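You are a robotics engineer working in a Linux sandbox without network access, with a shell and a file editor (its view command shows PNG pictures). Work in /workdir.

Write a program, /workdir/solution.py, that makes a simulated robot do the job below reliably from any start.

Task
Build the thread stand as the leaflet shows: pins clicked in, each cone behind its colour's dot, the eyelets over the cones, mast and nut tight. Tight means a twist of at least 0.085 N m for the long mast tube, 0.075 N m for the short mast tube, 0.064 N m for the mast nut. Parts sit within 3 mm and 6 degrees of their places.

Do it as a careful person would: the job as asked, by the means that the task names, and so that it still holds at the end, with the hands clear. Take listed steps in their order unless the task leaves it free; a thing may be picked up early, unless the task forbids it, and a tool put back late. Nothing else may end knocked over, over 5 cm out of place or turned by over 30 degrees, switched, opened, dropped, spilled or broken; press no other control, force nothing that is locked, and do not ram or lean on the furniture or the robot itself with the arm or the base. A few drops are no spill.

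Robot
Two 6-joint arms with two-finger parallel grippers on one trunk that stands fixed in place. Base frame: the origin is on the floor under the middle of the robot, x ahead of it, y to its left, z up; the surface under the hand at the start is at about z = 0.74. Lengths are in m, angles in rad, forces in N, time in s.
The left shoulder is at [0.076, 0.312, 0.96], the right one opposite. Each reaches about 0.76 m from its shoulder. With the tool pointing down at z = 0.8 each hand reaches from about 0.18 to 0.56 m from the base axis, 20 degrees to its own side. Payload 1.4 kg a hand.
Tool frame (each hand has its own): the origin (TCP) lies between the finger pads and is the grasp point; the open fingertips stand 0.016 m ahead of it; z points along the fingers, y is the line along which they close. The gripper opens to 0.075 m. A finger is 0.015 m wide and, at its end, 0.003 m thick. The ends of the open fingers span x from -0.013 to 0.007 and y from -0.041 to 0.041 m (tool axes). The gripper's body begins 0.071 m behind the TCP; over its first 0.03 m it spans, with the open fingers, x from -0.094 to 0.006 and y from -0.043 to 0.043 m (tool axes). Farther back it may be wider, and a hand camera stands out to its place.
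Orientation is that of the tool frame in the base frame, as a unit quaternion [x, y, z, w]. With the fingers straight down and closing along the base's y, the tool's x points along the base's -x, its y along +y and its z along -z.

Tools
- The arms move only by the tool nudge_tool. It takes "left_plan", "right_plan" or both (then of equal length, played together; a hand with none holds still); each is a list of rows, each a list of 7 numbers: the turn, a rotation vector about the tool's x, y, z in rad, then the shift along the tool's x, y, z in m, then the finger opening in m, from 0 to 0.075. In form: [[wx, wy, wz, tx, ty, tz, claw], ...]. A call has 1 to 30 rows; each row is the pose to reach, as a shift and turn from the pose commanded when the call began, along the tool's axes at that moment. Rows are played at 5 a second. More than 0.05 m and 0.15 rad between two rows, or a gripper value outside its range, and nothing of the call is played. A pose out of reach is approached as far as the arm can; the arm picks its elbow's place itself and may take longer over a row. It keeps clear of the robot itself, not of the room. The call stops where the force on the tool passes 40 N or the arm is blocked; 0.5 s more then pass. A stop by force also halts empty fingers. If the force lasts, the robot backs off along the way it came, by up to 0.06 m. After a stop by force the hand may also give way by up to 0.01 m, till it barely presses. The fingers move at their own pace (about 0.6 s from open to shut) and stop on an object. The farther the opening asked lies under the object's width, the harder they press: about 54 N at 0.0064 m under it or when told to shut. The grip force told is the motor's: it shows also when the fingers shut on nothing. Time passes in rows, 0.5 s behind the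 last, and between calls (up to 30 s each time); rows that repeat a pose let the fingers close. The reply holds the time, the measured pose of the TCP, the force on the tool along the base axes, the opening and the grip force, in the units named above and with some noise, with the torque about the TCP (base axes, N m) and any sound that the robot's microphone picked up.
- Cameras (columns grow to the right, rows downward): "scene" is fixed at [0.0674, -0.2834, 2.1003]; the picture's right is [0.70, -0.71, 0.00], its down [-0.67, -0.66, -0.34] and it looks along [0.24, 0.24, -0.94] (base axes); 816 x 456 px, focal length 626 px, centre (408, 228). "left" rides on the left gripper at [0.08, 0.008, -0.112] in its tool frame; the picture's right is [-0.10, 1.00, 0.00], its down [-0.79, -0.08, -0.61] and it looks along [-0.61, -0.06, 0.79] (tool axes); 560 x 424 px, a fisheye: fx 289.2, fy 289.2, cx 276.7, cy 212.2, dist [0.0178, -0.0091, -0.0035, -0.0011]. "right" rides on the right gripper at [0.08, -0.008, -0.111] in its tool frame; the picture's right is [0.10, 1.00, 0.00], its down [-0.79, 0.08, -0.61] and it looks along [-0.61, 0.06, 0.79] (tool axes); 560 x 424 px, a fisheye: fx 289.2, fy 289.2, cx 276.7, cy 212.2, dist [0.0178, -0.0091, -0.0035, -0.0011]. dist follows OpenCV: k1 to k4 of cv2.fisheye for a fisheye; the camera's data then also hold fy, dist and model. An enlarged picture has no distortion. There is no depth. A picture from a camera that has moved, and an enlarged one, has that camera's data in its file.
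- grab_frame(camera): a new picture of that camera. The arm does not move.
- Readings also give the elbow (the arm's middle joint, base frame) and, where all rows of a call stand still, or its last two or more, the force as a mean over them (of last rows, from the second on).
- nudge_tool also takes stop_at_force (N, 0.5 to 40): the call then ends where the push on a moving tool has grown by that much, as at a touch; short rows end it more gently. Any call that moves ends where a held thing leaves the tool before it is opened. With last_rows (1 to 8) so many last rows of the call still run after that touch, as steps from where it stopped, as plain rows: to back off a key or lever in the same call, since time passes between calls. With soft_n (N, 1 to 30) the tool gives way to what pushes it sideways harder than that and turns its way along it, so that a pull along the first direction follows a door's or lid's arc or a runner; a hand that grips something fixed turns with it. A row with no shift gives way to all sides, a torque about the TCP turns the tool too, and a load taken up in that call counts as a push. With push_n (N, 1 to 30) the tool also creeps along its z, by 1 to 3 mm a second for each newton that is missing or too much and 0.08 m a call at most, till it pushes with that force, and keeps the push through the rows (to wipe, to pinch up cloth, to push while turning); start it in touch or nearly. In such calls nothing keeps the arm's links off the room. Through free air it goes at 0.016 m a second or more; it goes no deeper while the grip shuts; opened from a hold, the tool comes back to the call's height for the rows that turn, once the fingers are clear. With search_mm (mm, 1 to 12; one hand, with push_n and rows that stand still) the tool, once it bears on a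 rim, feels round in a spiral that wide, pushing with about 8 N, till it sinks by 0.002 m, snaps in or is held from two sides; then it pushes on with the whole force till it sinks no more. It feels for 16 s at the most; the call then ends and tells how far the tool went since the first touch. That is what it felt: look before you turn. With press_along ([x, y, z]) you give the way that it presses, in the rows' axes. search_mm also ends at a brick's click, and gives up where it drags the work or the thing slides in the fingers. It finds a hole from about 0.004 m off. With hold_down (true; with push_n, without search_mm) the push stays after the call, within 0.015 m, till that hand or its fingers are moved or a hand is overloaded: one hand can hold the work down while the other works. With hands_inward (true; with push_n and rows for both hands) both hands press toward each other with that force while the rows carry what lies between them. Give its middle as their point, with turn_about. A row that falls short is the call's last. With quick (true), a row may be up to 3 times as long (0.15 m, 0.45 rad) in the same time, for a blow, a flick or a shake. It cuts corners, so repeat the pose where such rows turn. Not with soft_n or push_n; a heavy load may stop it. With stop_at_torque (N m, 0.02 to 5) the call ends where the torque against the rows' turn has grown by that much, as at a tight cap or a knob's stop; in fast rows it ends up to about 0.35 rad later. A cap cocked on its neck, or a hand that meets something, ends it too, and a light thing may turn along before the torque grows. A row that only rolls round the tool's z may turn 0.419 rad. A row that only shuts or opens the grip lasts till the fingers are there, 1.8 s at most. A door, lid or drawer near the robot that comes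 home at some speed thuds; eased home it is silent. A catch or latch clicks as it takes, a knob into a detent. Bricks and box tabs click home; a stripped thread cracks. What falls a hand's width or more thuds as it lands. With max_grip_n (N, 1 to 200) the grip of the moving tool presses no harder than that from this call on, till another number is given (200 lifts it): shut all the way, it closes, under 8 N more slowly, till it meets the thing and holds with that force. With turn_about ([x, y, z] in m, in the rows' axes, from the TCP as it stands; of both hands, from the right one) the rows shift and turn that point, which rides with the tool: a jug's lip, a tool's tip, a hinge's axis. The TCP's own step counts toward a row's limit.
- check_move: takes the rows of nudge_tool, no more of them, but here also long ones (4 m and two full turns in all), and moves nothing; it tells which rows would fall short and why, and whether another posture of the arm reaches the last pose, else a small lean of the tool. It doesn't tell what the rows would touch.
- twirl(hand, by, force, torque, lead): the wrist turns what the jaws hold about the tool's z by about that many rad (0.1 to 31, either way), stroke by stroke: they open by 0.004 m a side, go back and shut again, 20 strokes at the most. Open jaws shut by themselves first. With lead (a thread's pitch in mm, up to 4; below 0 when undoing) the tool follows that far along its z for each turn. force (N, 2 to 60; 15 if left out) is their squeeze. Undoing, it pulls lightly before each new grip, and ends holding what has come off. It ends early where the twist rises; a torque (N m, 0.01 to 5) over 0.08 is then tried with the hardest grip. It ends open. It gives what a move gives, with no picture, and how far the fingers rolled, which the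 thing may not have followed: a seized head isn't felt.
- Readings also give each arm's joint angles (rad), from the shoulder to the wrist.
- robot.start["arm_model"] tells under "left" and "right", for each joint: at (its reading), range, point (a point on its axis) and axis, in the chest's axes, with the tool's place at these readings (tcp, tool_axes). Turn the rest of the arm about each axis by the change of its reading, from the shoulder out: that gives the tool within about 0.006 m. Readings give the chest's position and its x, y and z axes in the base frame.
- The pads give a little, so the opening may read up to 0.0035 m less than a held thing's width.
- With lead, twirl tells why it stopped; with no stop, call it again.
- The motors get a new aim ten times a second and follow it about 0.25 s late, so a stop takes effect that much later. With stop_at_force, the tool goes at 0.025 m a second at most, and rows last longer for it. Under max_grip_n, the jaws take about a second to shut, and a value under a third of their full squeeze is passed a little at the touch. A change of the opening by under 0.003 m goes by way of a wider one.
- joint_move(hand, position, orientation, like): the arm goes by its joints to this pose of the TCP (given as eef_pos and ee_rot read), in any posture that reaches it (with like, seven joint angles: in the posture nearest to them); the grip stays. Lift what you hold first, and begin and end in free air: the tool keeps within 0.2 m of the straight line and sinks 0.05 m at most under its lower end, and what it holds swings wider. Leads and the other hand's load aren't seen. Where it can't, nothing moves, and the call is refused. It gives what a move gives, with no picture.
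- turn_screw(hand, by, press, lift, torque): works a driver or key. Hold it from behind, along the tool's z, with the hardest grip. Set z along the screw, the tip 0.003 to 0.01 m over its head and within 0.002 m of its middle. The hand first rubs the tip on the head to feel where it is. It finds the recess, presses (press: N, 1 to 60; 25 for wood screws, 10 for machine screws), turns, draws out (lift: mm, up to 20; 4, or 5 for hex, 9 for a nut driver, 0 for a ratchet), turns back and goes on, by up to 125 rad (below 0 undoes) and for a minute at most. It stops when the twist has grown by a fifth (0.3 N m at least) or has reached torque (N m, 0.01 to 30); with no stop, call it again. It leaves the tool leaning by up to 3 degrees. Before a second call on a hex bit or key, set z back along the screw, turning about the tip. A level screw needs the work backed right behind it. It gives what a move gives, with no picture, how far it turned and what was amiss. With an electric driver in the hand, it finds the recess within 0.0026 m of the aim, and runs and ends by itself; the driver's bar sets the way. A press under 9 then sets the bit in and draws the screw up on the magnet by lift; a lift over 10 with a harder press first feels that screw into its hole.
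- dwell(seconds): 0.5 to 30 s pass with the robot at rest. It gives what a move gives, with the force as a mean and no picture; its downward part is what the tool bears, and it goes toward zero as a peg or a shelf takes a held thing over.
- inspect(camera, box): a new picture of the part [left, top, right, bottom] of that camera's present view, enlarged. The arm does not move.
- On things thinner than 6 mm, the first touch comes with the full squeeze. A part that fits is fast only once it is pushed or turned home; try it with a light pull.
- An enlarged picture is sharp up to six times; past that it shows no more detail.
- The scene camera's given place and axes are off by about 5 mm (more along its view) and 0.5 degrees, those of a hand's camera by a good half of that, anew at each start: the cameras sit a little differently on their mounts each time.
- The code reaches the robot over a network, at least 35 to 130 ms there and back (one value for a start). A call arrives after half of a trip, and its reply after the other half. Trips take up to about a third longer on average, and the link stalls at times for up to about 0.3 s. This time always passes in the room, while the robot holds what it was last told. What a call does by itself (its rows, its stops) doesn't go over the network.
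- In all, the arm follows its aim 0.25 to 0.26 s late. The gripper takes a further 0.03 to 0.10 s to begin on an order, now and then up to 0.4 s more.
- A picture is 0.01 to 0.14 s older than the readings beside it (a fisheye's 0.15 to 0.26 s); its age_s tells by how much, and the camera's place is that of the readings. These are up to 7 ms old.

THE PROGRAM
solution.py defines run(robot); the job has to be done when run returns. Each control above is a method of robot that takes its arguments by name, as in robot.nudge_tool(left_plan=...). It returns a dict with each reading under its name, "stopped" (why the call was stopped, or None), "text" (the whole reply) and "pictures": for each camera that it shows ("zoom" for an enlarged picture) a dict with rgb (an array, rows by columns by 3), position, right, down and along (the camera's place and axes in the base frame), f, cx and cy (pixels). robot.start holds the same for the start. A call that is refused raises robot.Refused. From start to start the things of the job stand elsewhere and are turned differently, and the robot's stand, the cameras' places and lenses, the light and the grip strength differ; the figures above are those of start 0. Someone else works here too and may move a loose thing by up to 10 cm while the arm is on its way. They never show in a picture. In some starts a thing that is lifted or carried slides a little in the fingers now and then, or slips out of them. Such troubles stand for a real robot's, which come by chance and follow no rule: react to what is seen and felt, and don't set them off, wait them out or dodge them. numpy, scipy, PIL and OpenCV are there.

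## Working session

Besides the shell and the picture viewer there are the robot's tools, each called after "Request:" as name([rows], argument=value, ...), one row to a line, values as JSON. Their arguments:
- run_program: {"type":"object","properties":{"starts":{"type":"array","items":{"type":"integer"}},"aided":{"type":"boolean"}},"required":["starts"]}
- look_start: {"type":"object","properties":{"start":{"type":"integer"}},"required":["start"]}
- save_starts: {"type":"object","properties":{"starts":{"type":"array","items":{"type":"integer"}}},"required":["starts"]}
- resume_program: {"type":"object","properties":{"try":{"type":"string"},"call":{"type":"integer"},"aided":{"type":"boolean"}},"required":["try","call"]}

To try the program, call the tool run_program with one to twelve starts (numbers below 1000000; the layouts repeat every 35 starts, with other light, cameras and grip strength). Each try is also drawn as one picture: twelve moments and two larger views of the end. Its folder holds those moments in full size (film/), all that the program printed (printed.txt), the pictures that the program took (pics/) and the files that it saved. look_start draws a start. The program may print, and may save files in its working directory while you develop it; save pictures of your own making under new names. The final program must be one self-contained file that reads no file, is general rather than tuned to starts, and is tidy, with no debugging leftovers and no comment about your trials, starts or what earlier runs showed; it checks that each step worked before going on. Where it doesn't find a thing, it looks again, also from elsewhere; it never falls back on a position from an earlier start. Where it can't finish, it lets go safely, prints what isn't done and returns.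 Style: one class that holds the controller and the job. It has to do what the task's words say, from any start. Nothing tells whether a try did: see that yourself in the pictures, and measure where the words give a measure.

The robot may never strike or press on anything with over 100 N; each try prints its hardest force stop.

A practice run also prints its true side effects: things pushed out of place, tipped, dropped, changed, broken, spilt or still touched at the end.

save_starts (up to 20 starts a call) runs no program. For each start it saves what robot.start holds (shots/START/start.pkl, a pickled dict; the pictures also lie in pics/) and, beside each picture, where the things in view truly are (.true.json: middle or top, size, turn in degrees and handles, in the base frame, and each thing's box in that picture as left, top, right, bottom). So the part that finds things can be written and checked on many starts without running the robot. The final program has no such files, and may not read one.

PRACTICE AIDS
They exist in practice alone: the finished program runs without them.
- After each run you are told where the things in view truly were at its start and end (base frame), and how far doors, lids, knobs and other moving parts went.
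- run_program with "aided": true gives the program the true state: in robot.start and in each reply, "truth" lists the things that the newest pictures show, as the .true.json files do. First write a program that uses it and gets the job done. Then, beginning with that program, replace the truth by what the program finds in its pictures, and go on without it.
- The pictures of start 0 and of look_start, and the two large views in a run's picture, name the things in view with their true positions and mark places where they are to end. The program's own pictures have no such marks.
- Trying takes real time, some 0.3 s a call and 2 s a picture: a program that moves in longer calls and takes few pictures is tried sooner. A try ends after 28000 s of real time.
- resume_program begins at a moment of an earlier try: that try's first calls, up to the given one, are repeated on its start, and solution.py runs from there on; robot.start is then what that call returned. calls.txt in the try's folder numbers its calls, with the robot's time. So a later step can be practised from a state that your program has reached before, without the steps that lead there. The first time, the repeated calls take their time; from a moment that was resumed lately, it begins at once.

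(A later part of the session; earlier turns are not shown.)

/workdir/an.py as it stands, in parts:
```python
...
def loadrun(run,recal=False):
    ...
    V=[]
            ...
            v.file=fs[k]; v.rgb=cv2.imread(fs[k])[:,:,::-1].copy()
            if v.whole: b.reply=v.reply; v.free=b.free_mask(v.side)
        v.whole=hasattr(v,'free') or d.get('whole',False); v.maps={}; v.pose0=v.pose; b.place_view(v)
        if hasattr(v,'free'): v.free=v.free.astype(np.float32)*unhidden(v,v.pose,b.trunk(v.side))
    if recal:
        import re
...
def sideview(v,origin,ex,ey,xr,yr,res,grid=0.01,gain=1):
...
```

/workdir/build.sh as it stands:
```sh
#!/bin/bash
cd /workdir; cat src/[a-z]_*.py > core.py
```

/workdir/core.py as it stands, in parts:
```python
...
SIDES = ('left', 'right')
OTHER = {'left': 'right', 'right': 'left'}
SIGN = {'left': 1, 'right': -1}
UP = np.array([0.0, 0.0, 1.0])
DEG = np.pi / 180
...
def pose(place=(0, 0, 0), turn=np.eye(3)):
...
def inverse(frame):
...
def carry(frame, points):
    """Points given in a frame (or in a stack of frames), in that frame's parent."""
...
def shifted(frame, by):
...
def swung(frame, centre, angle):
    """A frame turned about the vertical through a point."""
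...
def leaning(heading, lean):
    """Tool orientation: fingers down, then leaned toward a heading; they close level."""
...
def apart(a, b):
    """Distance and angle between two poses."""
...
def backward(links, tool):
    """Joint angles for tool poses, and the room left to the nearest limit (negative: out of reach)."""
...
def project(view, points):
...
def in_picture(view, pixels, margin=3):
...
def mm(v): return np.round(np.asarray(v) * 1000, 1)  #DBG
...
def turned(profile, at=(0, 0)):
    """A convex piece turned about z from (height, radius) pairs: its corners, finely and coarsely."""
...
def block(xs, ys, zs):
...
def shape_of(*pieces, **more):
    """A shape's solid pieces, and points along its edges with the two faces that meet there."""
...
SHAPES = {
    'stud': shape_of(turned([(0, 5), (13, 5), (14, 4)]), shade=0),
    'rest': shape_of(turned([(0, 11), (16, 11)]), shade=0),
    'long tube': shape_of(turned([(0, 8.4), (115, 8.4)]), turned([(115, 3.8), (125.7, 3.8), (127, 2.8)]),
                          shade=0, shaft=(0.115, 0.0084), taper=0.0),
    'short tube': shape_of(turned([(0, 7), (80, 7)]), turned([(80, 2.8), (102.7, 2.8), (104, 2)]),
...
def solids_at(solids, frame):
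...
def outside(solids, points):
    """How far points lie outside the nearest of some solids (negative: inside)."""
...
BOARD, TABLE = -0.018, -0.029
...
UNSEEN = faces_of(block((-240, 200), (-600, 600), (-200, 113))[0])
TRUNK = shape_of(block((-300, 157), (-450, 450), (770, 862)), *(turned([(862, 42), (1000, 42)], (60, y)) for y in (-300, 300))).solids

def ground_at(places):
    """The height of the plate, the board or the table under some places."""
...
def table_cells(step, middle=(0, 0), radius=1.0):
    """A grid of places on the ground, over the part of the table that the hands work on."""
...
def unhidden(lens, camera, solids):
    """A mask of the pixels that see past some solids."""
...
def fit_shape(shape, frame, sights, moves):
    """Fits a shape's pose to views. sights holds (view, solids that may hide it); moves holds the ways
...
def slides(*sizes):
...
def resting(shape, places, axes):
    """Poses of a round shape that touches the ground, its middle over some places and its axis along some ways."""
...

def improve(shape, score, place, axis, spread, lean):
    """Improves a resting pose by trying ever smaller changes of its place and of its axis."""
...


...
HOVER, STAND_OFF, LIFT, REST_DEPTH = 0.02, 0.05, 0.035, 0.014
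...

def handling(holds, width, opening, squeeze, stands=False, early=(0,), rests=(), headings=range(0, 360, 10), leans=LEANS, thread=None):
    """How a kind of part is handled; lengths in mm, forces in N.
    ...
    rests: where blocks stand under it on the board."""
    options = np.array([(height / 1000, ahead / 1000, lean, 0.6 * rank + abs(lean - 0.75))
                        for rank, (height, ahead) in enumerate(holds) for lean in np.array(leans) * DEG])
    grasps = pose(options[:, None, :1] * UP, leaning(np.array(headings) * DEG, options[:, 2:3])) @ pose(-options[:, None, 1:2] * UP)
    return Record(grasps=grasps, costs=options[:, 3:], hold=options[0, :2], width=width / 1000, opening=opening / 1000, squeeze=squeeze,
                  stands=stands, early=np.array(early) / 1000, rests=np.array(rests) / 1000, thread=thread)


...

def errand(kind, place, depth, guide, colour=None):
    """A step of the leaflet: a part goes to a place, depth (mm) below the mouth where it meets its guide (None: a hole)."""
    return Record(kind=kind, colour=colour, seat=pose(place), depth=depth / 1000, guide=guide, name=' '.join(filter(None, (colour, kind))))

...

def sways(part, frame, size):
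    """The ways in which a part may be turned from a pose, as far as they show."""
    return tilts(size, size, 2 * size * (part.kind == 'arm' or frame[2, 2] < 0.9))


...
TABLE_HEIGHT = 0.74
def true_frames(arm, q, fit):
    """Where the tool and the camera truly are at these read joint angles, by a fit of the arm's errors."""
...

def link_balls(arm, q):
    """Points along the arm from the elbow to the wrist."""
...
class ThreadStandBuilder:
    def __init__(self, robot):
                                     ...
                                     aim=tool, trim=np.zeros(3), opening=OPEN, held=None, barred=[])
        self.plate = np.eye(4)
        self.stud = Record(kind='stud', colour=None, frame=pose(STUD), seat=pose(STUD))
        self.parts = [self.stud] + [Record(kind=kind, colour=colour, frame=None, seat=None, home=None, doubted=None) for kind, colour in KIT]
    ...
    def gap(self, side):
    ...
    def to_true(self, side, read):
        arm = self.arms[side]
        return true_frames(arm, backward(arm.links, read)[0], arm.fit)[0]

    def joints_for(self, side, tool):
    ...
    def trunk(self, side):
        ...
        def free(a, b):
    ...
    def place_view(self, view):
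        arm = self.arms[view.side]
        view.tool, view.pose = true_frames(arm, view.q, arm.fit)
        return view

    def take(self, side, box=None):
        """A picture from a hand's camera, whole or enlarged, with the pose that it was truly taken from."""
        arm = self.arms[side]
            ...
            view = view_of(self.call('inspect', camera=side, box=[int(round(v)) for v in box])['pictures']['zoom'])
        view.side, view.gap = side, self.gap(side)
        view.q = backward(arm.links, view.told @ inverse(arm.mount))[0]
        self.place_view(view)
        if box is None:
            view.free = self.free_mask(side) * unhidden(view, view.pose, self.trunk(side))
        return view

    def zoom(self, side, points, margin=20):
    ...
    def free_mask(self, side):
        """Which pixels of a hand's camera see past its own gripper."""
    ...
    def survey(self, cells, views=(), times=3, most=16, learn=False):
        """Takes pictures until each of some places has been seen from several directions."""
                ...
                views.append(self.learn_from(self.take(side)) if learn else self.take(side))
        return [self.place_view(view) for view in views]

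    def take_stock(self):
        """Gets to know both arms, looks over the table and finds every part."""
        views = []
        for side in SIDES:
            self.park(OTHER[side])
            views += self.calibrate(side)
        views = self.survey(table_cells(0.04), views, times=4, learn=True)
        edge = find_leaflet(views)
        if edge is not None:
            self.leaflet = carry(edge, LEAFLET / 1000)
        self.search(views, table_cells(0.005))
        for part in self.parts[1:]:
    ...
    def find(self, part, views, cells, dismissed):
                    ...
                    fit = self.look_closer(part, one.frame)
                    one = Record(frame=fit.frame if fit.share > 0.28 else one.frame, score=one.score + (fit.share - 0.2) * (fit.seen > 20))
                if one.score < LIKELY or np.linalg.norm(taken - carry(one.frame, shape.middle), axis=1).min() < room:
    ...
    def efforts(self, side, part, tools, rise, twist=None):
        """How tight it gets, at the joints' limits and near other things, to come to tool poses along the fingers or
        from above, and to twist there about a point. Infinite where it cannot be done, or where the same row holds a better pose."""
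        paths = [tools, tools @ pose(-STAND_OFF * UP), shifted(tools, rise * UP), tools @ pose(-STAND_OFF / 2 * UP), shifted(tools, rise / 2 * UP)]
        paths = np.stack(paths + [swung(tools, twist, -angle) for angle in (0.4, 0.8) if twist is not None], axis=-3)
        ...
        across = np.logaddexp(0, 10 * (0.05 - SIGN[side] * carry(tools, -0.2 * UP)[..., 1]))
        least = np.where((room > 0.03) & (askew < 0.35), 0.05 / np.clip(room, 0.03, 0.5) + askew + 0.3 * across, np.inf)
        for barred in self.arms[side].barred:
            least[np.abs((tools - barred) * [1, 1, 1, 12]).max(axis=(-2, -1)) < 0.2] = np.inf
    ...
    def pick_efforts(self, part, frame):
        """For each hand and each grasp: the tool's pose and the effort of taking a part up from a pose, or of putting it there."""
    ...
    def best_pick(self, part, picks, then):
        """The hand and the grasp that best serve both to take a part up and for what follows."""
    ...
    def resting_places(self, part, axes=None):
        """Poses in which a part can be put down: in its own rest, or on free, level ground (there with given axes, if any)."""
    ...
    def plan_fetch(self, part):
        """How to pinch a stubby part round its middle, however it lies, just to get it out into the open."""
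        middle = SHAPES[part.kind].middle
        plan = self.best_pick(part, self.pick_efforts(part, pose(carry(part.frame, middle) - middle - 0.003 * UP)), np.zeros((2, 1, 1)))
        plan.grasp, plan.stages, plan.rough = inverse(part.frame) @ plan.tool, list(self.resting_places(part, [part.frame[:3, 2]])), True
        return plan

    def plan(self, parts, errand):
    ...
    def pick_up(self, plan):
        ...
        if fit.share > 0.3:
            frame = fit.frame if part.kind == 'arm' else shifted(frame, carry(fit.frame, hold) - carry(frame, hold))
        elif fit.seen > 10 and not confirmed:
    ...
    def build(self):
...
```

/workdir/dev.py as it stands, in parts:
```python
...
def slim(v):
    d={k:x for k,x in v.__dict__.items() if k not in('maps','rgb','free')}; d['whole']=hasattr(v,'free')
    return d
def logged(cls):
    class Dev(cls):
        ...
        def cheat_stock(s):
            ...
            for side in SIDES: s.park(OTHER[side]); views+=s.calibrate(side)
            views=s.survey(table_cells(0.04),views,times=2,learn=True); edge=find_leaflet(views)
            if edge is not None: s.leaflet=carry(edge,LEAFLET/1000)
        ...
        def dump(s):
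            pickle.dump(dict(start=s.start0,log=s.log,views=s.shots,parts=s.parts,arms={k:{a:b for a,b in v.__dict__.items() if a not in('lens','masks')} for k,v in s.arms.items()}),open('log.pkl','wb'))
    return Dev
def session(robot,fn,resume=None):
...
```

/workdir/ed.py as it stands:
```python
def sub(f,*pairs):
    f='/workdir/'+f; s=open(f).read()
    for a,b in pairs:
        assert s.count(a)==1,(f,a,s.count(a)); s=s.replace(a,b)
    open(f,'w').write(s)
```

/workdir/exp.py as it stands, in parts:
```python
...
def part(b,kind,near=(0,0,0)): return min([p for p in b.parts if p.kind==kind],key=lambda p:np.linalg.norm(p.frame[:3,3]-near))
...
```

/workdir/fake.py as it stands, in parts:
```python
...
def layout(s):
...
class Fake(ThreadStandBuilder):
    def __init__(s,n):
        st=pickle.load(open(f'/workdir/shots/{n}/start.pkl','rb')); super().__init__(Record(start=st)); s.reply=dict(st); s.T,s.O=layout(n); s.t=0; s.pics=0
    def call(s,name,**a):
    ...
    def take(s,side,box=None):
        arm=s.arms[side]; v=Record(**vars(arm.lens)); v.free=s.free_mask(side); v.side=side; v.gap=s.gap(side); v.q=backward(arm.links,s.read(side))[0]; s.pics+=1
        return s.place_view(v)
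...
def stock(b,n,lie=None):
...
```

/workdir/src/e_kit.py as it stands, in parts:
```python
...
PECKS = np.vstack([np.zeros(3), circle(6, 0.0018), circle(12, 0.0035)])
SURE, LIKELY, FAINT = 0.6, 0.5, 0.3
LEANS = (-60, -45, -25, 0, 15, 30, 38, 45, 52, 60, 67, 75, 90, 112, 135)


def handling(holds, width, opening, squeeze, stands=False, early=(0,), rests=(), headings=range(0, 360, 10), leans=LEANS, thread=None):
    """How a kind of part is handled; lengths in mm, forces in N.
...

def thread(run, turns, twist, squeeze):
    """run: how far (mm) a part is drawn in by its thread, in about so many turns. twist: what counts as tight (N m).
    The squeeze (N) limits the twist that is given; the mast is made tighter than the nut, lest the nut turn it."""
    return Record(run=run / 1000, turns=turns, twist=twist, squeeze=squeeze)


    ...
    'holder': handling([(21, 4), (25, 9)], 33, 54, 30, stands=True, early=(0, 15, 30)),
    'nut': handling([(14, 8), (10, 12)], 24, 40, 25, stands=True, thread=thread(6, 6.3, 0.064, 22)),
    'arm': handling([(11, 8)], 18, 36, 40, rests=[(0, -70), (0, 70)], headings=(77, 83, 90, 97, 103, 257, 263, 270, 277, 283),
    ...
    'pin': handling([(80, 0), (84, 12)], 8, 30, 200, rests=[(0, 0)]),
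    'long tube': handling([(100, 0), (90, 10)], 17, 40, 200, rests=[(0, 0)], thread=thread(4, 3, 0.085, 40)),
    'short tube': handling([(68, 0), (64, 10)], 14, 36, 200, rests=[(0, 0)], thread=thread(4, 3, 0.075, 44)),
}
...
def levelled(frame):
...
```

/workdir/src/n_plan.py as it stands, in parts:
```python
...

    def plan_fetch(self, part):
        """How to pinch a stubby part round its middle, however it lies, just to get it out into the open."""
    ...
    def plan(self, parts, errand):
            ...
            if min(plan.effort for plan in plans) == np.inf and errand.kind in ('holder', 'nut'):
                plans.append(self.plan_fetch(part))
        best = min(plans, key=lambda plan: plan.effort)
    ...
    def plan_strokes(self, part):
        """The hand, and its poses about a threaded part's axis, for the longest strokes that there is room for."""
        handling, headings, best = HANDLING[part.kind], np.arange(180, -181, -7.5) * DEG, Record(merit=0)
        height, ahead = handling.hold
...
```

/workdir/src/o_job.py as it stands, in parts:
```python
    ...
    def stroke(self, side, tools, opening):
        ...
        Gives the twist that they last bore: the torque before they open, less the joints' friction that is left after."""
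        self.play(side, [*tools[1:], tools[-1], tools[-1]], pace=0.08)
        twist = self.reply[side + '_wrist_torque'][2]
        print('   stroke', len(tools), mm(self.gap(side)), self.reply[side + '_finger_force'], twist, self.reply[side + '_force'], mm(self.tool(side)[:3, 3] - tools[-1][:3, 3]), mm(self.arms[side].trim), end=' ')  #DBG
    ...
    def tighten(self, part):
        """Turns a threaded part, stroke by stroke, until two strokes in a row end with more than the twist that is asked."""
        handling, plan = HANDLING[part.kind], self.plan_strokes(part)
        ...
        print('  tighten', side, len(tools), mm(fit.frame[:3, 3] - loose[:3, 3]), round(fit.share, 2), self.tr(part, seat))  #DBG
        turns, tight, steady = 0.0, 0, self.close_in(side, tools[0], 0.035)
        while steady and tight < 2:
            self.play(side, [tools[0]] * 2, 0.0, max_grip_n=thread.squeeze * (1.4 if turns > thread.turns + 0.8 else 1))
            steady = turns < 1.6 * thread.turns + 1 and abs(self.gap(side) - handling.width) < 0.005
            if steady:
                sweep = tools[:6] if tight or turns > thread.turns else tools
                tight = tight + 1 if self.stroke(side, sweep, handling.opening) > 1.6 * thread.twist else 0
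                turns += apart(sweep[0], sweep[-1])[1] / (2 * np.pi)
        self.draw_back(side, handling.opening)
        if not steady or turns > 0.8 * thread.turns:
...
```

```bash
cd /workdir && cat > /tmp/e.py <<'E'
import sys; sys.path.insert(0,'/workdir')
from an import *
import fake
ims=[]
for run in ('027_start252','027_start267','027_start255'):
    b,V,L=loadrun(run); O=fake.layout(int(run[-3:])%35)[1]; ex=0.165-O[0]
    c=[]
    for v in V:
        if v.whole and v.pose[2,3]>0.13:
            P=np.array([ex,v.pose[1,3],0.093]); px=project(v,P)
            if in_picture(v,px,30) and (P-v.pose[:3,3])@v.pose[:3,2]>0.03 and px[1]<300 and abs(v.pose[0,3]-ex)<0.09: c.append((np.linalg.norm(P-v.pose[:3,3]),v))
    c.sort(key=lambda t:t[0]); vs=[t[1] for t in c[:30]]; vs.sort(key=lambda v:v.pose[0,3]); 
    for v in [vs[k] for k in np.linspace(0,len(vs)-1,4).astype(int)]:
        im=sideview(v,np.array([0,v.pose[1,3],0.093])-[O[0],0,0],[1,0,0],[0,1,0],(0.12,0.22),(-0.04,0.04),0.00036,gain=1.3)
        cv2.putText(im,'%s %s %s'%(run[-3:],v.side[0],np.round((v.pose[:3,3]+O)*1000).astype(int)),(20,210),0,0.45,(0,0,255),1); ims.append(im)
cv2.imwrite('/tmp/v.png',np.vstack([np.hstack([i[:222,:277] for i in ims[k:k+4]]) for k in range(0,len(ims),4)]))
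E
python /tmp/e.py
```

```text
(no output)
```

View /tmp/v.png

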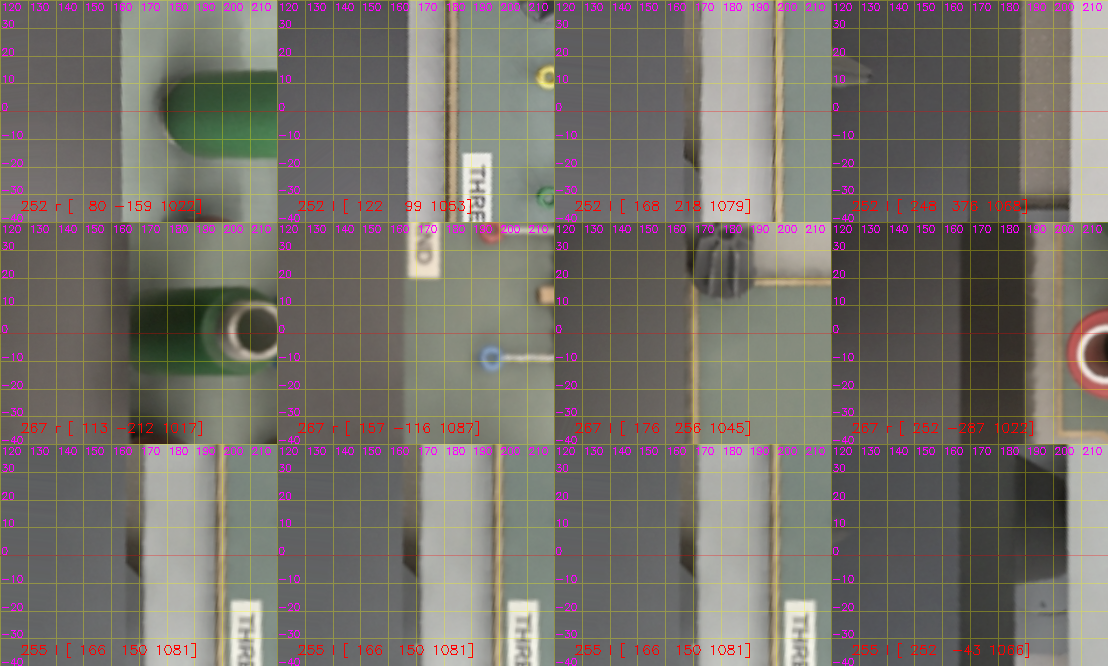

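```bash
cd /workdir && python - <<'E'
from ed import sub
sub('src/c_shapes.py',
("TRUNK = shape_of(block((-300, 157), (-450, 450), (770, 862)), *(turned([(862, 42), (1000, 42)], (60, y)) for y in (-300, 300))).solids",
 "TRUNK = shape_of(block((-300, 165), (-450, 450), (770, 862)), *(turned([(862, 42), (1000, 42)], (60, y)) for y in (-300, 300)), shade=1)\nTRUNK.lengths[TRUNK.points[:, 0] < 0.1649] = 0"))
sub('src/m_class.py',
('''def link_balls(arm, q):''','''def base_of(arm):
    """The robot's base frame, by where an arm's shoulder turns out to be."""
    return swung(shifted(arm.root, arm.fit[6:9]), carry(arm.root, arm.links.foot) + arm.fit[6:9], arm.fit[0])


def link_balls(arm, q):'''),
('''        self.plate = np.eye(4)
''','''        self.plate, self.base = np.eye(4), None
'''),
('''        arm = self.arms[side]
        return solids_at(TRUNK, shifted(arm.root, arm.fit[6:9]))
''','''        return solids_at(TRUNK.solids, base_of(self.arms[side]) if self.base is None else self.base)
'''),
('''        view.tool, view.pose = true_frames(arm, view.q, arm.fit)
        return view
''','''        view.tool, view.pose = true_frames(arm, view.q, arm.fit)
        if view.bend is not None:
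            view.free = view.past_hand * unhidden(view, view.pose, self.trunk(view.side))
        return view
'''),
('''        view.side, view.gap = side, self.gap(side)
        view.q = backward(arm.links, view.told @ inverse(arm.mount))[0]
        self.place_view(view)
        if box is None:
            view.free = self.free_mask(side) * unhidden(view, view.pose, self.trunk(side))
        return view
''','''        view.side, view.past_hand = side, self.free_mask(side)
        view.q = backward(arm.links, view.told @ inverse(arm.mount))[0]
        return self.place_view(view)
'''),
('''        return [self.place_view(view) for view in views]

    def take_stock(self):''','''        return [self.place_view(view) for view in views]

    def find_trunk(self, views):
        """Settles where the robot's trunk is, by its front edge in the views that look over it."""
        base = np.mean([base_of(arm) for arm in self.arms.values()], axis=0)
        base[2, 3] = TABLE - TABLE_HEIGHT
        over = [Record(**{**vars(view), 'free': view.past_hand}) for view in views if carry(inverse(base), view.pose[:3, 3])[0] < 0.15]
        fit = fit_shape(TRUNK, base, [(view, []) for view in over], slides(0.008))
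        print('trunk', len(over), mm(base[:3, 3]), mm(fit.frame[:3, 3]), round(fit.share, 2), round(fit.seen))  #DBG
        self.base = fit.frame if fit.share > 0.3 else base
        return [self.place_view(view) for view in views]

    def take_stock(self):'''),
('''        views = self.survey(table_cells(0.04), views, times=4, learn=True)
''','''        views = self.find_trunk(self.survey(table_cells(0.04), views, times=4, learn=True))
'''))
sub('dev.py',("('maps','rgb','free')","('maps','rgb','free','past_hand')"),
("views=s.survey(table_cells(0.04),views,times=2,learn=True);","views=s.find_trunk(s.survey(table_cells(0.04),views,times=2,learn=True));"))
sub('an.py',("if v.whole: b.reply=v.reply; v.free=b.free_mask(v.side)","if v.whole: b.reply=v.reply; v.past_hand=v.free=b.free_mask(v.side)"),
("        if hasattr(v,'free'): v.free=v.free.astype(np.float32)*unhidden(v,v.pose,b.trunk(v.side))\n",""),
("    V=[]\n","    V=[]; b.base=D.get('base')\n"))
sub('dev.py',("pickle.dump(dict(start=s.start0,","pickle.dump(dict(base=s.base,start=s.start0,"))
sub('fake.py',("v.free=s.free_mask(side);","v.past_hand=s.free_mask(side);"))
E
./build.sh; grep -n "view.gap\|\.gap\b" core.py | grep -v "self.gap" ; cat > /tmp/e.py <<'E'
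import sys; sys.path.insert(0,'/workdir')
from an import *
import fake,glob
for f in sorted(glob.glob('runs/02[578]_*/e0.pkl')):
    run=f.split('/')[1]; b,V,L=loadrun(run); O=fake.layout(int(run[-3:])%35)[1]
    vs=[]
    for v in V:
        if not v.whole: break
        vs.append(v)
    t=time.time(); b.find_trunk(vs[:30]); print('    ',run,len(vs),mm(b.base[:3,3]+O),round(time.time()-t,1))
E
python /tmp/e.py
```

```text
trunk 2 [-502.8   78.2 -769. ] [-505.5   78.2 -769. ] 0.68 35
     025_start210 31 [-0.5 -1.8  0. ] 0.9
trunk 1 [-502.6  129.1 -769. ] [-505.2  129.1 -769. ] 0.24 13
     025_start212 32 [ 2.4 -0.9  0. ] 0.7
trunk 1 [-502.8   80.9 -769. ] [-503.9   80.9 -769. ] 0.73 18
     025_start213 32 [1.1 0.9 0. ] 0.7
trunk 4 [-396.8  -22.3 -769. ] [-396.8  -22.3 -769. ] 0.0 0
     025_start215 30 [ 8.2 -2.3  0. ] 1.0
trunk 1 [-505.5  -70.9 -769. ] [-504.3  -70.9 -769. ] 0.88 26
     025_start219 32 [ 0.7 -0.9  0. ] 0.9
trunk 3 [-390.3  -71.5 -769. ] [-390.3  -71.5 -769. ] 0.0 0
     025_start220 31 [14.7 -1.5  0. ] 1.0
trunk 0 [-501.6  128.4 -769. ] [-501.6  128.4 -769. ] 0.0 0
     027_start247 34 [ 3.4 -1.6  0. ] 0.9
trunk 1 [-459.5  -20.7 -769. ] [-448.7  -20.7 -769. ] 0.77 110
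     027_start251 31 [ 6.3 -0.7  0. ] 1.0
trunk 3 [-408.9  -17.7 -769. ] [-408.9  -17.7 -769. ] 0.0 0
     027_start252 32 [-3.9  2.3  0. ] 0.8
trunk 3 [-390.9  -70.8 -769. ] [-404.9  -70.8 -769. ] 0.93 44
     027_start255 31 [ 0.1 -0.8  0. ] 1.1
trunk 0 [-499.2   25.6 -769. ] [-499.2   25.6 -769. ] 0.0 0
     027_start259 33 [ 5.8 -4.4  0. ] 0.8
trunk 4 [-351.5   31.5 -769. ] [-354.9   31.5 -769. ] 0.71 281
     027_start267 31 [0.1 1.5 0. ] 1.1
trunk 0 [-459.8  -21.9 -769. ] [-459.8  -21.9 -769. ] 0.0 0
     028_start286 22 [-4.8 -1.9  0. ] 0.6
trunk 5 [-409.8  -15.9 -769. ] [-407.3  -15.9 -769. ] 0.84 43
     028_start287 22 [-2.3  4.1  0. ] 0.9
trunk 0 [-460.5   31.5 -769. ] [-460.5   31.5 -769. ] 0.0 0
     028_start292 23 [-5.5  1.5  0. ] 0.7
trunk 5 [-352.5   30.6 -769. ] [-355.    30.6 -769. ] 0.69 339
     028_start302 23 [0.  0.6 0. ] 1.0
```

```bash
cd /workdir && python - <<'E'
from ed import sub
sub('src/m_class.py',
('''    def find_trunk(self, views):
        """Settles where the robot's trunk is, by its front edge in the views that look over it."""
        base = np.mean([base_of(arm) for arm in self.arms.values()], axis=0)
        base[2, 3] = TABLE - TABLE_HEIGHT
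        over = [Record(**{**vars(view), 'free': view.past_hand}) for view in views if carry(inverse(base), view.pose[:3, 3])[0] < 0.15]
        fit = fit_shape(TRUNK, base, [(view, []) for view in over], slides(0.008))
        print('trunk', len(over), mm(base[:3, 3]), mm(fit.frame[:3, 3]), round(fit.share, 2), round(fit.seen))  #DBG
        self.base = fit.frame if fit.share > 0.3 else base
        return [self.place_view(view) for view in views]
''','''    def find_trunk(self):
        """Settles where the robot's trunk is, by looking over its front edge with both cameras."""
        base, sights = np.mean([base_of(arm) for arm in self.arms.values()], axis=0), []
        base[2, 3] = TABLE - TABLE_HEIGHT
        for side in SIDES[::-1]:
            self.park(OTHER[side])
            if self.travel(side, base @ pose([0.21, 0.12 * SIGN[side], 1.0], leaning(0, 0))):
                self.play(side, [self.aim(side)] * 2)
                view = self.take(side)
                view.free = view.past_hand
                sights.append((view, []))
        fit = fit_shape(TRUNK, base, sights, slides(0.008))
        print('trunk', len(sights), mm(base[:3, 3]), mm(fit.frame[:3, 3]), round(fit.share, 2), round(fit.seen))  #DBG
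        self.base = fit.frame if fit.share > 0.3 else base
'''),
('''        views = self.find_trunk(self.survey(table_cells(0.04), views, times=4, learn=True))
''','''        self.find_trunk()
        views = self.survey(table_cells(0.04), views, times=4, learn=True)
'''))
sub('dev.py',("views=s.find_trunk(s.survey(table_cells(0.04),views,times=2,learn=True));","s.find_trunk(); views=s.survey(table_cells(0.04),views,times=2,learn=True);"))
sub('src/o_job.py',
('''        self.play(side, [*tools[1:], tools[-1], tools[-1]], pace=0.08)
''','''        self.play(side, tools[1:], pace=0.08)
'''),
('''until two strokes in a row end with more than the twist that is asked."""''','''until the fingers have twice slipped at well over the twist that is asked."""'''),
('''        turns, tight, steady = 0.0, 0, self.close_in(side, tools[0], 0.035)
        while steady and tight < 2:
''','''        turns, twists, steady = 0.0, [], self.close_in(side, tools[0], 0.035)
        while steady and sum(twist > TIGHT for twist in twists[-4:]) < 2:
'''),
('''                sweep = tools[:6] if tight or turns > thread.turns else tools
                tight = tight + 1 if self.stroke(side, sweep, handling.opening) > 1.6 * thread.twist else 0
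                turns += apart(sweep[0], sweep[-1])[1] / (2 * np.pi)
''','''                sweep = tools[:max(6, int(2 * np.pi * (thread.turns - turns) / STROKE_STEP) * (max(twists[-2:], default=0) < TIGHT))]
                twists.append(self.stroke(side, sweep, handling.opening))
                turns += (len(sweep) - 1) * STROKE_STEP / (2 * np.pi)
'''))
sub('src/e_kit.py',
('''def thread(run, turns, twist, squeeze):
    """run: how far (mm) a part is drawn in by its thread, in about so many turns. twist: what counts as tight (N m).
    The squeeze (N) limits the twist that is given; the mast is made tighter than the nut, lest the nut turn it."""
    return Record(run=run / 1000, turns=turns, twist=twist, squeeze=squeeze)
''','''def thread(run, turns, squeeze):
    """run: how far (mm) a part is drawn in by its thread, in about so many turns. The squeeze (N) limits the twist
    that it is given; the mast is made tighter than the nut, lest the nut turn it."""
    return Record(run=run / 1000, turns=turns, squeeze=squeeze)
'''),
('thread(6, 6.3, 0.064, 22)','thread(6, 6.3, 24)'),('thread(4, 3, 0.085, 40)','thread(4, 3, 46)'),('thread(4, 3, 0.075, 44)','thread(4, 3, 50)'),
("SURE, LIKELY, FAINT = 0.6, 0.5, 0.3\n","SURE, LIKELY, FAINT = 0.6, 0.5, 0.3\nTIGHT, STROKE_STEP = 0.13, 7.5 * DEG\n"))
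sub('src/n_plan.py',("np.arange(180, -181, -7.5) * DEG","np.arange(24, -25, -1) * STROKE_STEP"))
E
./build.sh; cat > /tmp/e.py <<'E'
import sys; sys.path.insert(0,'/workdir')
from fake import *
for n,lie in((6,175),(7,175)):
    b=Fake(n); stock(b,n,lie*DEG)
    p=[p for p in b.parts if p.kind=='holder' and p.frame[2,2]<0.5][0]
    print(n,mm(p.frame[:3,3]),p.frame[:3,2].round(2),'trunk front',(b.arms['left'].root[0,3]+0.165).round(3))
    F=levelled(p.frame); ax=F[:3,2]; h0=np.arctan2(ax[1],ax[0]); side='left'
    print(b.joints_for(side,b.arms[side].root@pose([0.21,0.12,1.0],leaning(0,0))),b.clearance(side,(b.arms[side].root@pose([0.21,0.12,1.0],leaning(0,0)))[None],0.075,b.surroundings(side)))
    around=b.surroundings(side,[p],alone=True)
    for at,ah in ((0.004,0.007),(0.008,0.007),(0.008,0.01)):
          print(side,'at',at,ah)
          for dh in (-8,0,8):
            row=[]
            for lean in (10,15,20,25,30,35,40):
                R=leaning(h0+dh*DEG+np.pi,-lean*DEG); T=pose(carry(F,at*UP),R)@pose(-ah*UP)
                path=T@pose(np.outer([0,-0.025,-0.05],UP)); room=b.joints_for(side,path)[1].min()
                cl=b.clearance(side,path,0.05,around).min() if room>0 else 0
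                eye=(path[2]@b.arms[side].eye)[:3,3]; z=0.093
                xs=[eye[0]+(q[0]-eye[0])*(eye[2]-z)/(eye[2]-q[2]) for q in carry(F,np.outer([0,0.017],UP))]
                row.append('%3d/%-3d(%3d %3d) '%(100*room,1000*cl,*(1000*(np.array(xs)-b.arms['left'].root[0,3]-0.165))))
            print('  %3d'%dh,''.join(row))
E
python /tmp/e.py
```

```text
6 [-209.3   68.5  -10. ] [-0.99  0.09 -0.12] trunk front -0.29
(array([-0.7481, -0.0293,  1.768 ,  1.3955, -0.    , -0.7481]), np.float64(0.140364325564996)) [-0.0166]
left at 0.004 0.007
   -8  65/5  ( 51  44)  56/4  ( 60  53)  46/4  ( 69  62)  35/-2 ( 78  71)  25/-4 ( 87  80)  14/-10( 96  89)   2/-6 (105  98) 
    0  68/8  ( 50  43)  59/7  ( 59  52)  50/5  ( 69  61)  40/0  ( 78  70)  30/-3 ( 87  79)  20/-10( 96  88)   9/-6 (105  98) 
    8  68/9  ( 49  42)  62/8  ( 59  51)  54/5  ( 68  60)  45/0  ( 77  70)  36/-3 ( 86  79)  26/-10( 95  88)  16/-7 (104  98) 
left at 0.008 0.007
   -8  66/7  ( 49  41)  57/6  ( 58  51)  47/5  ( 67  60)  37/-1 ( 76  69)  26/-3 ( 85  77)  15/-10( 94  87)   4/-7 (103  96) 
    0  69/10 ( 47  40)  60/9  ( 57  50)  51/6  ( 66  59)  41/0  ( 75  68)  31/-5 ( 84  77)  21/-10( 93  86)  10/-7 (103  96) 
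    8  67/10 ( 47  40)  63/10 ( 56  49)  55/6  ( 66  58)  46/0  ( 75  67)  37/-3 ( 84  76)  28/-9 ( 93  86)  18/-6 (102  95) 
left at 0.008 0.01
   -8  65/9  ( 50  42)  56/8  ( 59  51)  46/7  ( 68  60)  36/0  ( 77  69)  25/-4 ( 85  78)  14/-8 ( 94  87)   3/-15(104  97) 
    0  67/12 ( 48  41)  59/11 ( 58  50)  49/8  ( 67  59)  40/3  ( 76  69)  30/-2 ( 85  78)  20/-9 ( 94  87)   9/-15(104  97) 
    8  67/13 ( 48  40)  62/12 ( 57  50)  54/8  ( 66  59)  45/3  ( 76  68)  36/-2 ( 85  77)  27/-8 ( 94  86)  17/-15(103  96) 
7 [-212.3  299.5  -10. ] [-0.99  0.09 -0.12] trunk front -0.24
(array([-0.7485, -0.0301,  1.7684,  1.3958, -0.    , -0.7485]), np.float64(0.1400585915891972)) [-0.032]
left at 0.004 0.007
   -8  30/10 ( -1  -8)  34/9  (  7   0)  38/4  ( 16   9)  41/1  ( 25  17)  45/0  ( 34  26)  48/0  ( 43  35)  42/-2 ( 52  45) 
    0  30/9  ( -2 -10)  34/9  (  6   0)  38/2  ( 15   8)  42/-6 ( 24  17)  45/-8 ( 33  26)  48/-6 ( 42  35)  41/-6 ( 52  45) 
    8  31/11 ( -3 -10)  35/9  (  5  -1)  39/2  ( 15   7)  42/-6 ( 24  16)  46/-6 ( 33  25)  47/-12( 42  35)  40/-8 ( 51  44) 
left at 0.008 0.007
   -8  28/7  ( -4 -11)  32/9  (  5  -2)  36/4  ( 14   6)  40/2  ( 23  15)  43/1  ( 32  24)  47/-2 ( 40  33)  43/-2 ( 50  43) 
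    0  29/5  ( -5 -12)  33/9  (  4  -3)  37/1  ( 13   6)  41/-6 ( 22  15)  44/-5 ( 31  24)  47/-6 ( 40  33)  42/-6 ( 50  43) 
    8  29/8  ( -5 -13)  34/10 (  3  -3)  37/1  ( 12   5)  41/-6 ( 21  14)  45/-5 ( 31  23)  48/-11( 40  32)  41/-8 ( 49  42) 
left at 0.008 0.01
   -8  29/7  ( -3 -10)  33/12 (  6  -1)  37/7  ( 15   7)  40/2  ( 23  16)  44/1  ( 32  25)  47/0  ( 41  34)  42/-6 ( 50  43) 
    0  29/5  ( -4 -11)  33/12 (  5  -2)  37/4  ( 14   6)  41/-4 ( 23  15)  45/-7 ( 32  24)  48/-7 ( 41  34)  41/-6 ( 50  43) 
    8  29/8  ( -5 -12)  34/13 (  4  -3)  38/4  ( 13   6)  42/-4 ( 22  15)  45/-7 ( 31  24)  47/-11( 40  33)  40/-15( 50  43) 
```

```bash
cd /workdir && python - <<'E'
from ed import sub
sub('src/c_shapes.py',("(-450, 450), (770, 862))","(-450, 450), (800, 862))"))
sub('src/n_plan.py',
('''        """How tight it gets, at the joints' limits and near other things, to come to tool poses along the fingers or
        from above, and to twist there about a point. Infinite where it cannot be done, or where the same row holds a better pose."""
''','''        """How tight it gets, at the joints' limits, near other things and for the camera's view past the trunk, to come to
        tool poses along the fingers or from above, and to twist there about a point. Infinite where it cannot be done,
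        or where the same row holds a better pose."""
'''),
('''        least = np.where((room > 0.03) & (askew < 0.35), 0.05 / np.clip(room, 0.03, 0.5) + askew + 0.3 * across, np.inf)
''','''        sight = np.outer(np.linspace(0.2, 0.8, 9), self.arms[side].eye[:3, 3] - STAND_OFF * UP)
        hidden = 0.02 / outside(self.trunk(side)[:1], carry(tools, sight)).min(axis=-1).clip(0.004, 0.02) - 1
        least = np.where((room > 0.03) & (askew < 0.35), 0.05 / np.clip(room, 0.03, 0.5) + askew + 0.3 * across + hidden, np.inf)
'''),
('''        """How to pinch a stubby part round its middle, however it lies, just to get it out into the open."""
        middle = SHAPES[part.kind].middle
        plan = self.best_pick(part, self.pick_efforts(part, pose(carry(part.frame, middle) - middle - 0.003 * UP)), np.zeros((2, 1, 1)))
        plan.grasp, plan.stages, plan.rough = inverse(part.frame) @ plan.tool, list(self.resting_places(part, [part.frame[:3, 2]])), True
        return plan
''','''        """How to pinch a stubby part just to get it out into the open: round its middle, or where it lies, squarely by its foot."""
        frame, middle = part.frame, SHAPES[part.kind].middle
        tools = (levelled(frame) @ pose(middle / 2) if lies(frame) else pose(carry(frame, middle))) @ PINCHES
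        efforts = np.array([self.efforts(side, part, tools, LIFT) for side in SIDES]) + 0.5 * (1 + tools[..., 2, 2]) * lies(frame)
        hand, *k = np.unravel_index(efforts.argmin(), efforts.shape)
        return Record(part=part, side=SIDES[hand], tool=tools[tuple(k)], grasp=inverse(frame) @ tools[tuple(k)], effort=efforts.min(),
                      stages=list(self.resting_places(part, [frame[:3, 2]])), rough=True)
'''))
sub('src/e_kit.py',
('''def handling(holds,''','''def grasps_of(holds, leans, headings=range(0, 360, 10)):
    """Tool poses in a part's frame: a row for each hold and lean, a column for each heading."""
    rows = np.array([(height / 1000, ahead / 1000, lean * DEG) for height, ahead in holds for lean in leans])
    return pose(rows[:, None, :1] * UP, leaning(np.array(headings) * DEG, rows[:, 2:])) @ pose(-rows[:, None, 1:2] * UP)


def handling(holds,'''),
('''    options = np.array([(height / 1000, ahead / 1000, lean, 0.6 * rank + abs(lean - 0.75))
                        for rank, (height, ahead) in enumerate(holds) for lean in np.array(leans) * DEG])
    grasps = pose(options[:, None, :1] * UP, leaning(np.array(headings) * DEG, options[:, 2:3])) @ pose(-options[:, None, 1:2] * UP)
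    return Record(grasps=grasps, costs=options[:, 3:], hold=options[0, :2], width=width / 1000, opening=opening / 1000, squeeze=squeeze,
                  stands=stands, early=np.array(early) / 1000, rests=np.array(rests) / 1000, thread=thread)
''','''    costs = np.array([[0.6 * rank + abs(lean * DEG - 0.75)] for rank in range(len(holds)) for lean in leans])
    return Record(grasps=grasps_of(holds, leans, headings), costs=costs, hold=np.array(holds[0]) / 1000, width=width / 1000,
                  opening=opening / 1000, squeeze=squeeze, stands=stands, early=np.array(early) / 1000, rests=np.array(rests) / 1000, thread=thread)
'''),
('''

def errand(kind''','''PINCHES = grasps_of([(0, 5), (0, 9)], range(-133, 134, 4))


def errand(kind'''),
("(part.kind == 'arm' or frame[2, 2] < 0.9))\n","(part.kind == 'arm' or lies(frame)))\n"),
('''def sways(part,''','''def lies(frame):
    return abs(frame[2, 2]) < 0.5


def sways(part,'''))
sub('src/o_job.py',("frame = fit.frame if part.kind == 'arm' else shifted(","frame = fit.frame if part.kind == 'arm' or lies(frame) else shifted("))
sub('src/m_class.py',('''                    one = Record(frame=fit.frame if fit.share > 0.28 else one.frame, score''','''                    one = Record(frame=settled(shape, fit.frame) if fit.share > 0.28 else one.frame, score'''))
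sub('src/d_finding.py',('''def improve(shape,''','''def settled(shape, frame):
    """A measured pose of a stubby part, brought to rest on the ground; upright where it leans only a little on level ground."""
    if not hasattr(shape, 'hull'):
        return frame
    level = np.ptp(ground_at(carry(frame, shape.hull))) == 0
    rest = resting(shape, carry(frame, shape.middle), UP if level and frame[2, 2] > 0.97 else frame[:3, 2])
    return rest if level else shifted(frame, UP * np.clip(rest[2, 3] - frame[2, 3], -0.003, 0.003))


def improve(shape,'''))
E
./build.sh; grep -n "^HANDLING" -A12 core.py | tail -4; (python dry.py 6:175 22 > /tmp/d1.txt 2>&1 &  python dry.py 7:175 17:90 > /tmp/d2.txt 2>&1; wait); cat /tmp/d1.txt /tmp/d2.txt; grep -A3 -h "ROUGH" /tmp/dry_6:175.txt /tmp/dry_7:175.txt /tmp/dry_22.txt | cut -c1-200
```

```text
913-}
914-PINCHES = grasps_of([(0, 5), (0, 9)], range(-133, 134, 4))
915-
916-
6:175 cpu 48 t 1292 calls 787 pics 74 ['rough:holder', 'again', 'stage:holder', 'nolook:nut1'] []
22 cpu 41 t 1211 calls 736 pics 74 ['rough:holder', 'again'] []
7:175 cpu 51 t 1257 calls 771 pics 75 ['rough:holder', 'again', 'stage:holder'] []
17:90 cpu 33 t 1233 calls 746 pics 72 ['nolook:nut1'] []
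holder t 666 call 395 left lean 101 0.9 [array([-93.3, 188.5,   1.5])] ROUGH
  pick left at [-209.3   68.5  -10. ] axis [-0.99  0.09 -0.12] fit [0. 0. 0.] 0.6 50
  shut 33.0 0.0 [-0.  0. -0.] trim [ 0. -0.  0.] 
   feed 25.0 [ 0. -0. 25.] [-56.7   5. ] [0, 0, 0] [ 0. -0.  0.]
--
holder t 647 call 390 left lean 121 0.9 [array([-93.3, 188.5,   1.5])] ROUGH
  pick left at [-212.3  299.5  -10. ] axis [-0.99  0.09 -0.12] fit [0. 0. 0.] 0.6 50
  shut 33.0 0.1 [-0. -0.  0.] trim [ 0.  0. -0.] 
   feed 25.0 [ 0.  0. 25.] [-56.7   5. ] [0, 0, 0] [ 0. -0.  0.]
--
holder t 631 call 382 left lean 38 1.3 [array([-65. , 196.6,  -8.3])] ROUGH
  pick left at [-171.   322.6  -19.6] axis [-0.    0.5   0.87] fit [0. 0. 0.] 0.6 50
  shut 33.0 0.0 [-0. -0.  0.] trim [ 0.  0. -0.] 
   feed 25.0 [ 0.  0. 25.] [ 0.  28.6] [0, 0, 0] [ 0. -0.  0.]
```

```bash
cd /workdir && grep -A1 "^holder" /tmp/dry_7:175.txt | cut -c1-200; grep -A1 "^holder" /tmp/dry_17:90.txt | cut -c1-200; python - <<'E'
from ed import sub
sub('src/n_plan.py',
('''    def plan_fetch(self, part):''','''    def plan_fetch(self, part, seating):'''),
('''        return Record(part=part, side=SIDES[hand], tool=tools[tuple(k)], grasp=inverse(frame) @ tools[tuple(k)], effort=efforts.min(),
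                      stages=list(self.resting_places(part, [frame[:3, 2]])), rough=True)
''','''        stages = [stage for stage in self.resting_places(part, None if lies(frame) else [frame[:3, 2]]) if lies(stage) == lies(frame)]
        stages.sort(key=lambda stage: self.best_pick(part, self.pick_efforts(part, stage), seating).effort)
        return Record(part=part, side=SIDES[hand], tool=tools[tuple(k)], grasp=inverse(frame) @ tools[tuple(k)],
                      effort=efforts.min(), stages=stages, rough=True)
'''),
("self.plan_fetch(part))","self.plan_fetch(part, seating))"))
E
./build.sh; (python dry.py 6:175 > /tmp/d1.txt 2>&1 &  python dry.py 7:175 > /tmp/d2.txt 2>&1; wait); cat /tmp/d1.txt /tmp/d2.txt;  grep -A1 "^holder" /tmp/dry_7:175.txt /tmp/dry_6:175.txt | cut -c1-200
```

```text
holder t 502 call 282 right lean 38 2.2 [] 
  pick right at [-134.   148.   -17.8] axis [-0. -0.  1.] fit [0. 0. 0.] 0.6 50
--
holder t 552 call 318 left lean 45 2.9 [] 
  pick left at [-109.   349.   -28.8] axis [ 0. -0.  1.] fit [0. 0. 0.] 0.6 50
--
holder t 600 call 354 left lean 45 3.1 [] 
  pick left at [ 16.  342.  -28.8] axis [ 0. -0.  1.] fit [0. 0. 0.] 0.6 50
--
holder t 647 call 390 left lean 121 0.9 [array([-93.3, 188.5,   1.5])] ROUGH
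  pick left at [-212.3  299.5  -10. ] axis [-0.99  0.09 -0.12] fit [0. 0. 0.] 0.6 50
--
holder t 669 call 410 right lean 90 9.6 [array([-126.7, -395. ,   -9.5])] 
  pick right at [-93.3 188.5  -1.5] axis [-0.99  0.09 -0.12] fit [0. 0. 0.] 0.6 50
--
holder t 703 call 432 right lean 67 4.4 [] 
  pick right at [-126.7 -395.   -12.5] axis [ 0.99  0.   -0.13] fit [0. 0. 0.] 0.6 50
holder t 521 call 287 right lean 38 2.3 [] 
  pick right at [-78.  190.  -17.8] axis [ 0. -0.  1.] fit [0. 0. 0.] 0.6 50
--
holder t 571 call 323 left lean 52 2.6 [] 
  pick left at [109.  370.  -28.8] axis [-0. -0.  1.] fit [0. 0. 0.] 0.6 50
--
holder t 620 call 359 left lean 52 2.6 [] 
  pick left at [150.  309.  -28.8] axis [0. 0. 1.] fit [0. 0. 0.] 0.6 50
--
holder t 666 call 395 left lean 60 2.7 [] 
  pick left at [-84.  331.3 -10. ] axis [ 0.    0.99 -0.12] fit [0. 0. 0.] 0.6 50
6:175 cpu 37 t 1262 calls 766 pics 73 ['rough:holder', 'again', 'nolook:nut1'] []
7:175 cpu 43 t 1229 calls 751 pics 74 ['rough:holder', 'again'] []
/tmp/dry_7:175.txt:holder t 502 call 282 right lean 38 2.2 [] 
/tmp/dry_7:175.txt-  pick right at [-134.   148.   -17.8] axis [-0. -0.  1.] fit [0. 0. 0.] 0.6 50
--
/tmp/dry_7:175.txt:holder t 552 call 318 left lean 45 2.9 [] 
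/tmp/dry_7:175.txt-  pick left at [-109.   349.   -28.8] axis [ 0. -0.  1.] fit [0. 0. 0.] 0.6 50
--
/tmp/dry_7:175.txt:holder t 600 call 354 left lean 45 3.1 [] 
/tmp/dry_7:175.txt-  pick left at [ 16.  342.  -28.8] axis [ 0. -0.  1.] fit [0. 0. 0.] 0.6 50
--
/tmp/dry_7:175.txt:holder t 647 call 390 left lean 121 0.9 [array([-65. , 233.3,   1.4])] ROUGH
/tmp/dry_7:175.txt-  pick left at [-212.3  299.5  -10. ] axis [-0.99  0.09 -0.12] fit [0. 0. 0.] 0.6 50
--
/tmp/dry_7:175.txt:holder t 673 call 410 left lean 60 2.8 [] 
/tmp/dry_7:175.txt-  pick left at [-65.  233.3  -1.6] axis [-0.    0.99 -0.13] fit [0. 0. 0.] 0.6 50
--
/tmp/dry_6:175.txt:holder t 521 call 287 left lean 30 2.5 [] 
/tmp/dry_6:175.txt-  pick left at [-127.   333.5  -22.9] axis [0.   0.33 0.95] fit [0. 0. 0.] 0.6 50
--
/tmp/dry_6:175.txt:holder t 570 call 323 left lean 52 2.8 [] 
/tmp/dry_6:175.txt-  pick left at [ -2.  355.  -28.8] axis [0. 0. 1.] fit [0. 0. 0.] 0.6 50
--
/tmp/dry_6:175.txt:holder t 619 call 359 left lean 52 2.8 [] 
/tmp/dry_6:175.txt-  pick left at [-158.   209.   -17.8] axis [ 0. -0.  1.] fit [0. 0. 0.] 0.6 50
--
/tmp/dry_6:175.txt:holder t 666 call 395 left lean 101 0.9 [array([-65. , 233.3,   1.4])] ROUGH
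/tmp/dry_6:175.txt-  pick left at [-209.3   68.5  -10. ] axis [-0.99  0.09 -0.12] fit [0. 0. 0.] 0.6 50
--
/tmp/dry_6:175.txt:holder t 693 call 415 left lean 60 2.8 [] 
/tmp/dry_6:175.txt-  pick left at [-65.  233.3  -1.6] axis [-0.    0.99 -0.13] fit [0. 0. 0.] 0.6 50
```

```bash
cd /workdir && rm -rf /tmp/src_029 && cp -r src /tmp/src_029 && cat > solution.py <<'E'
import sys; sys.path.insert(0,'/workdir')
from dev import *
def run(robot): session(robot,lambda b:b.build())
E
```

```text
(no output)
```

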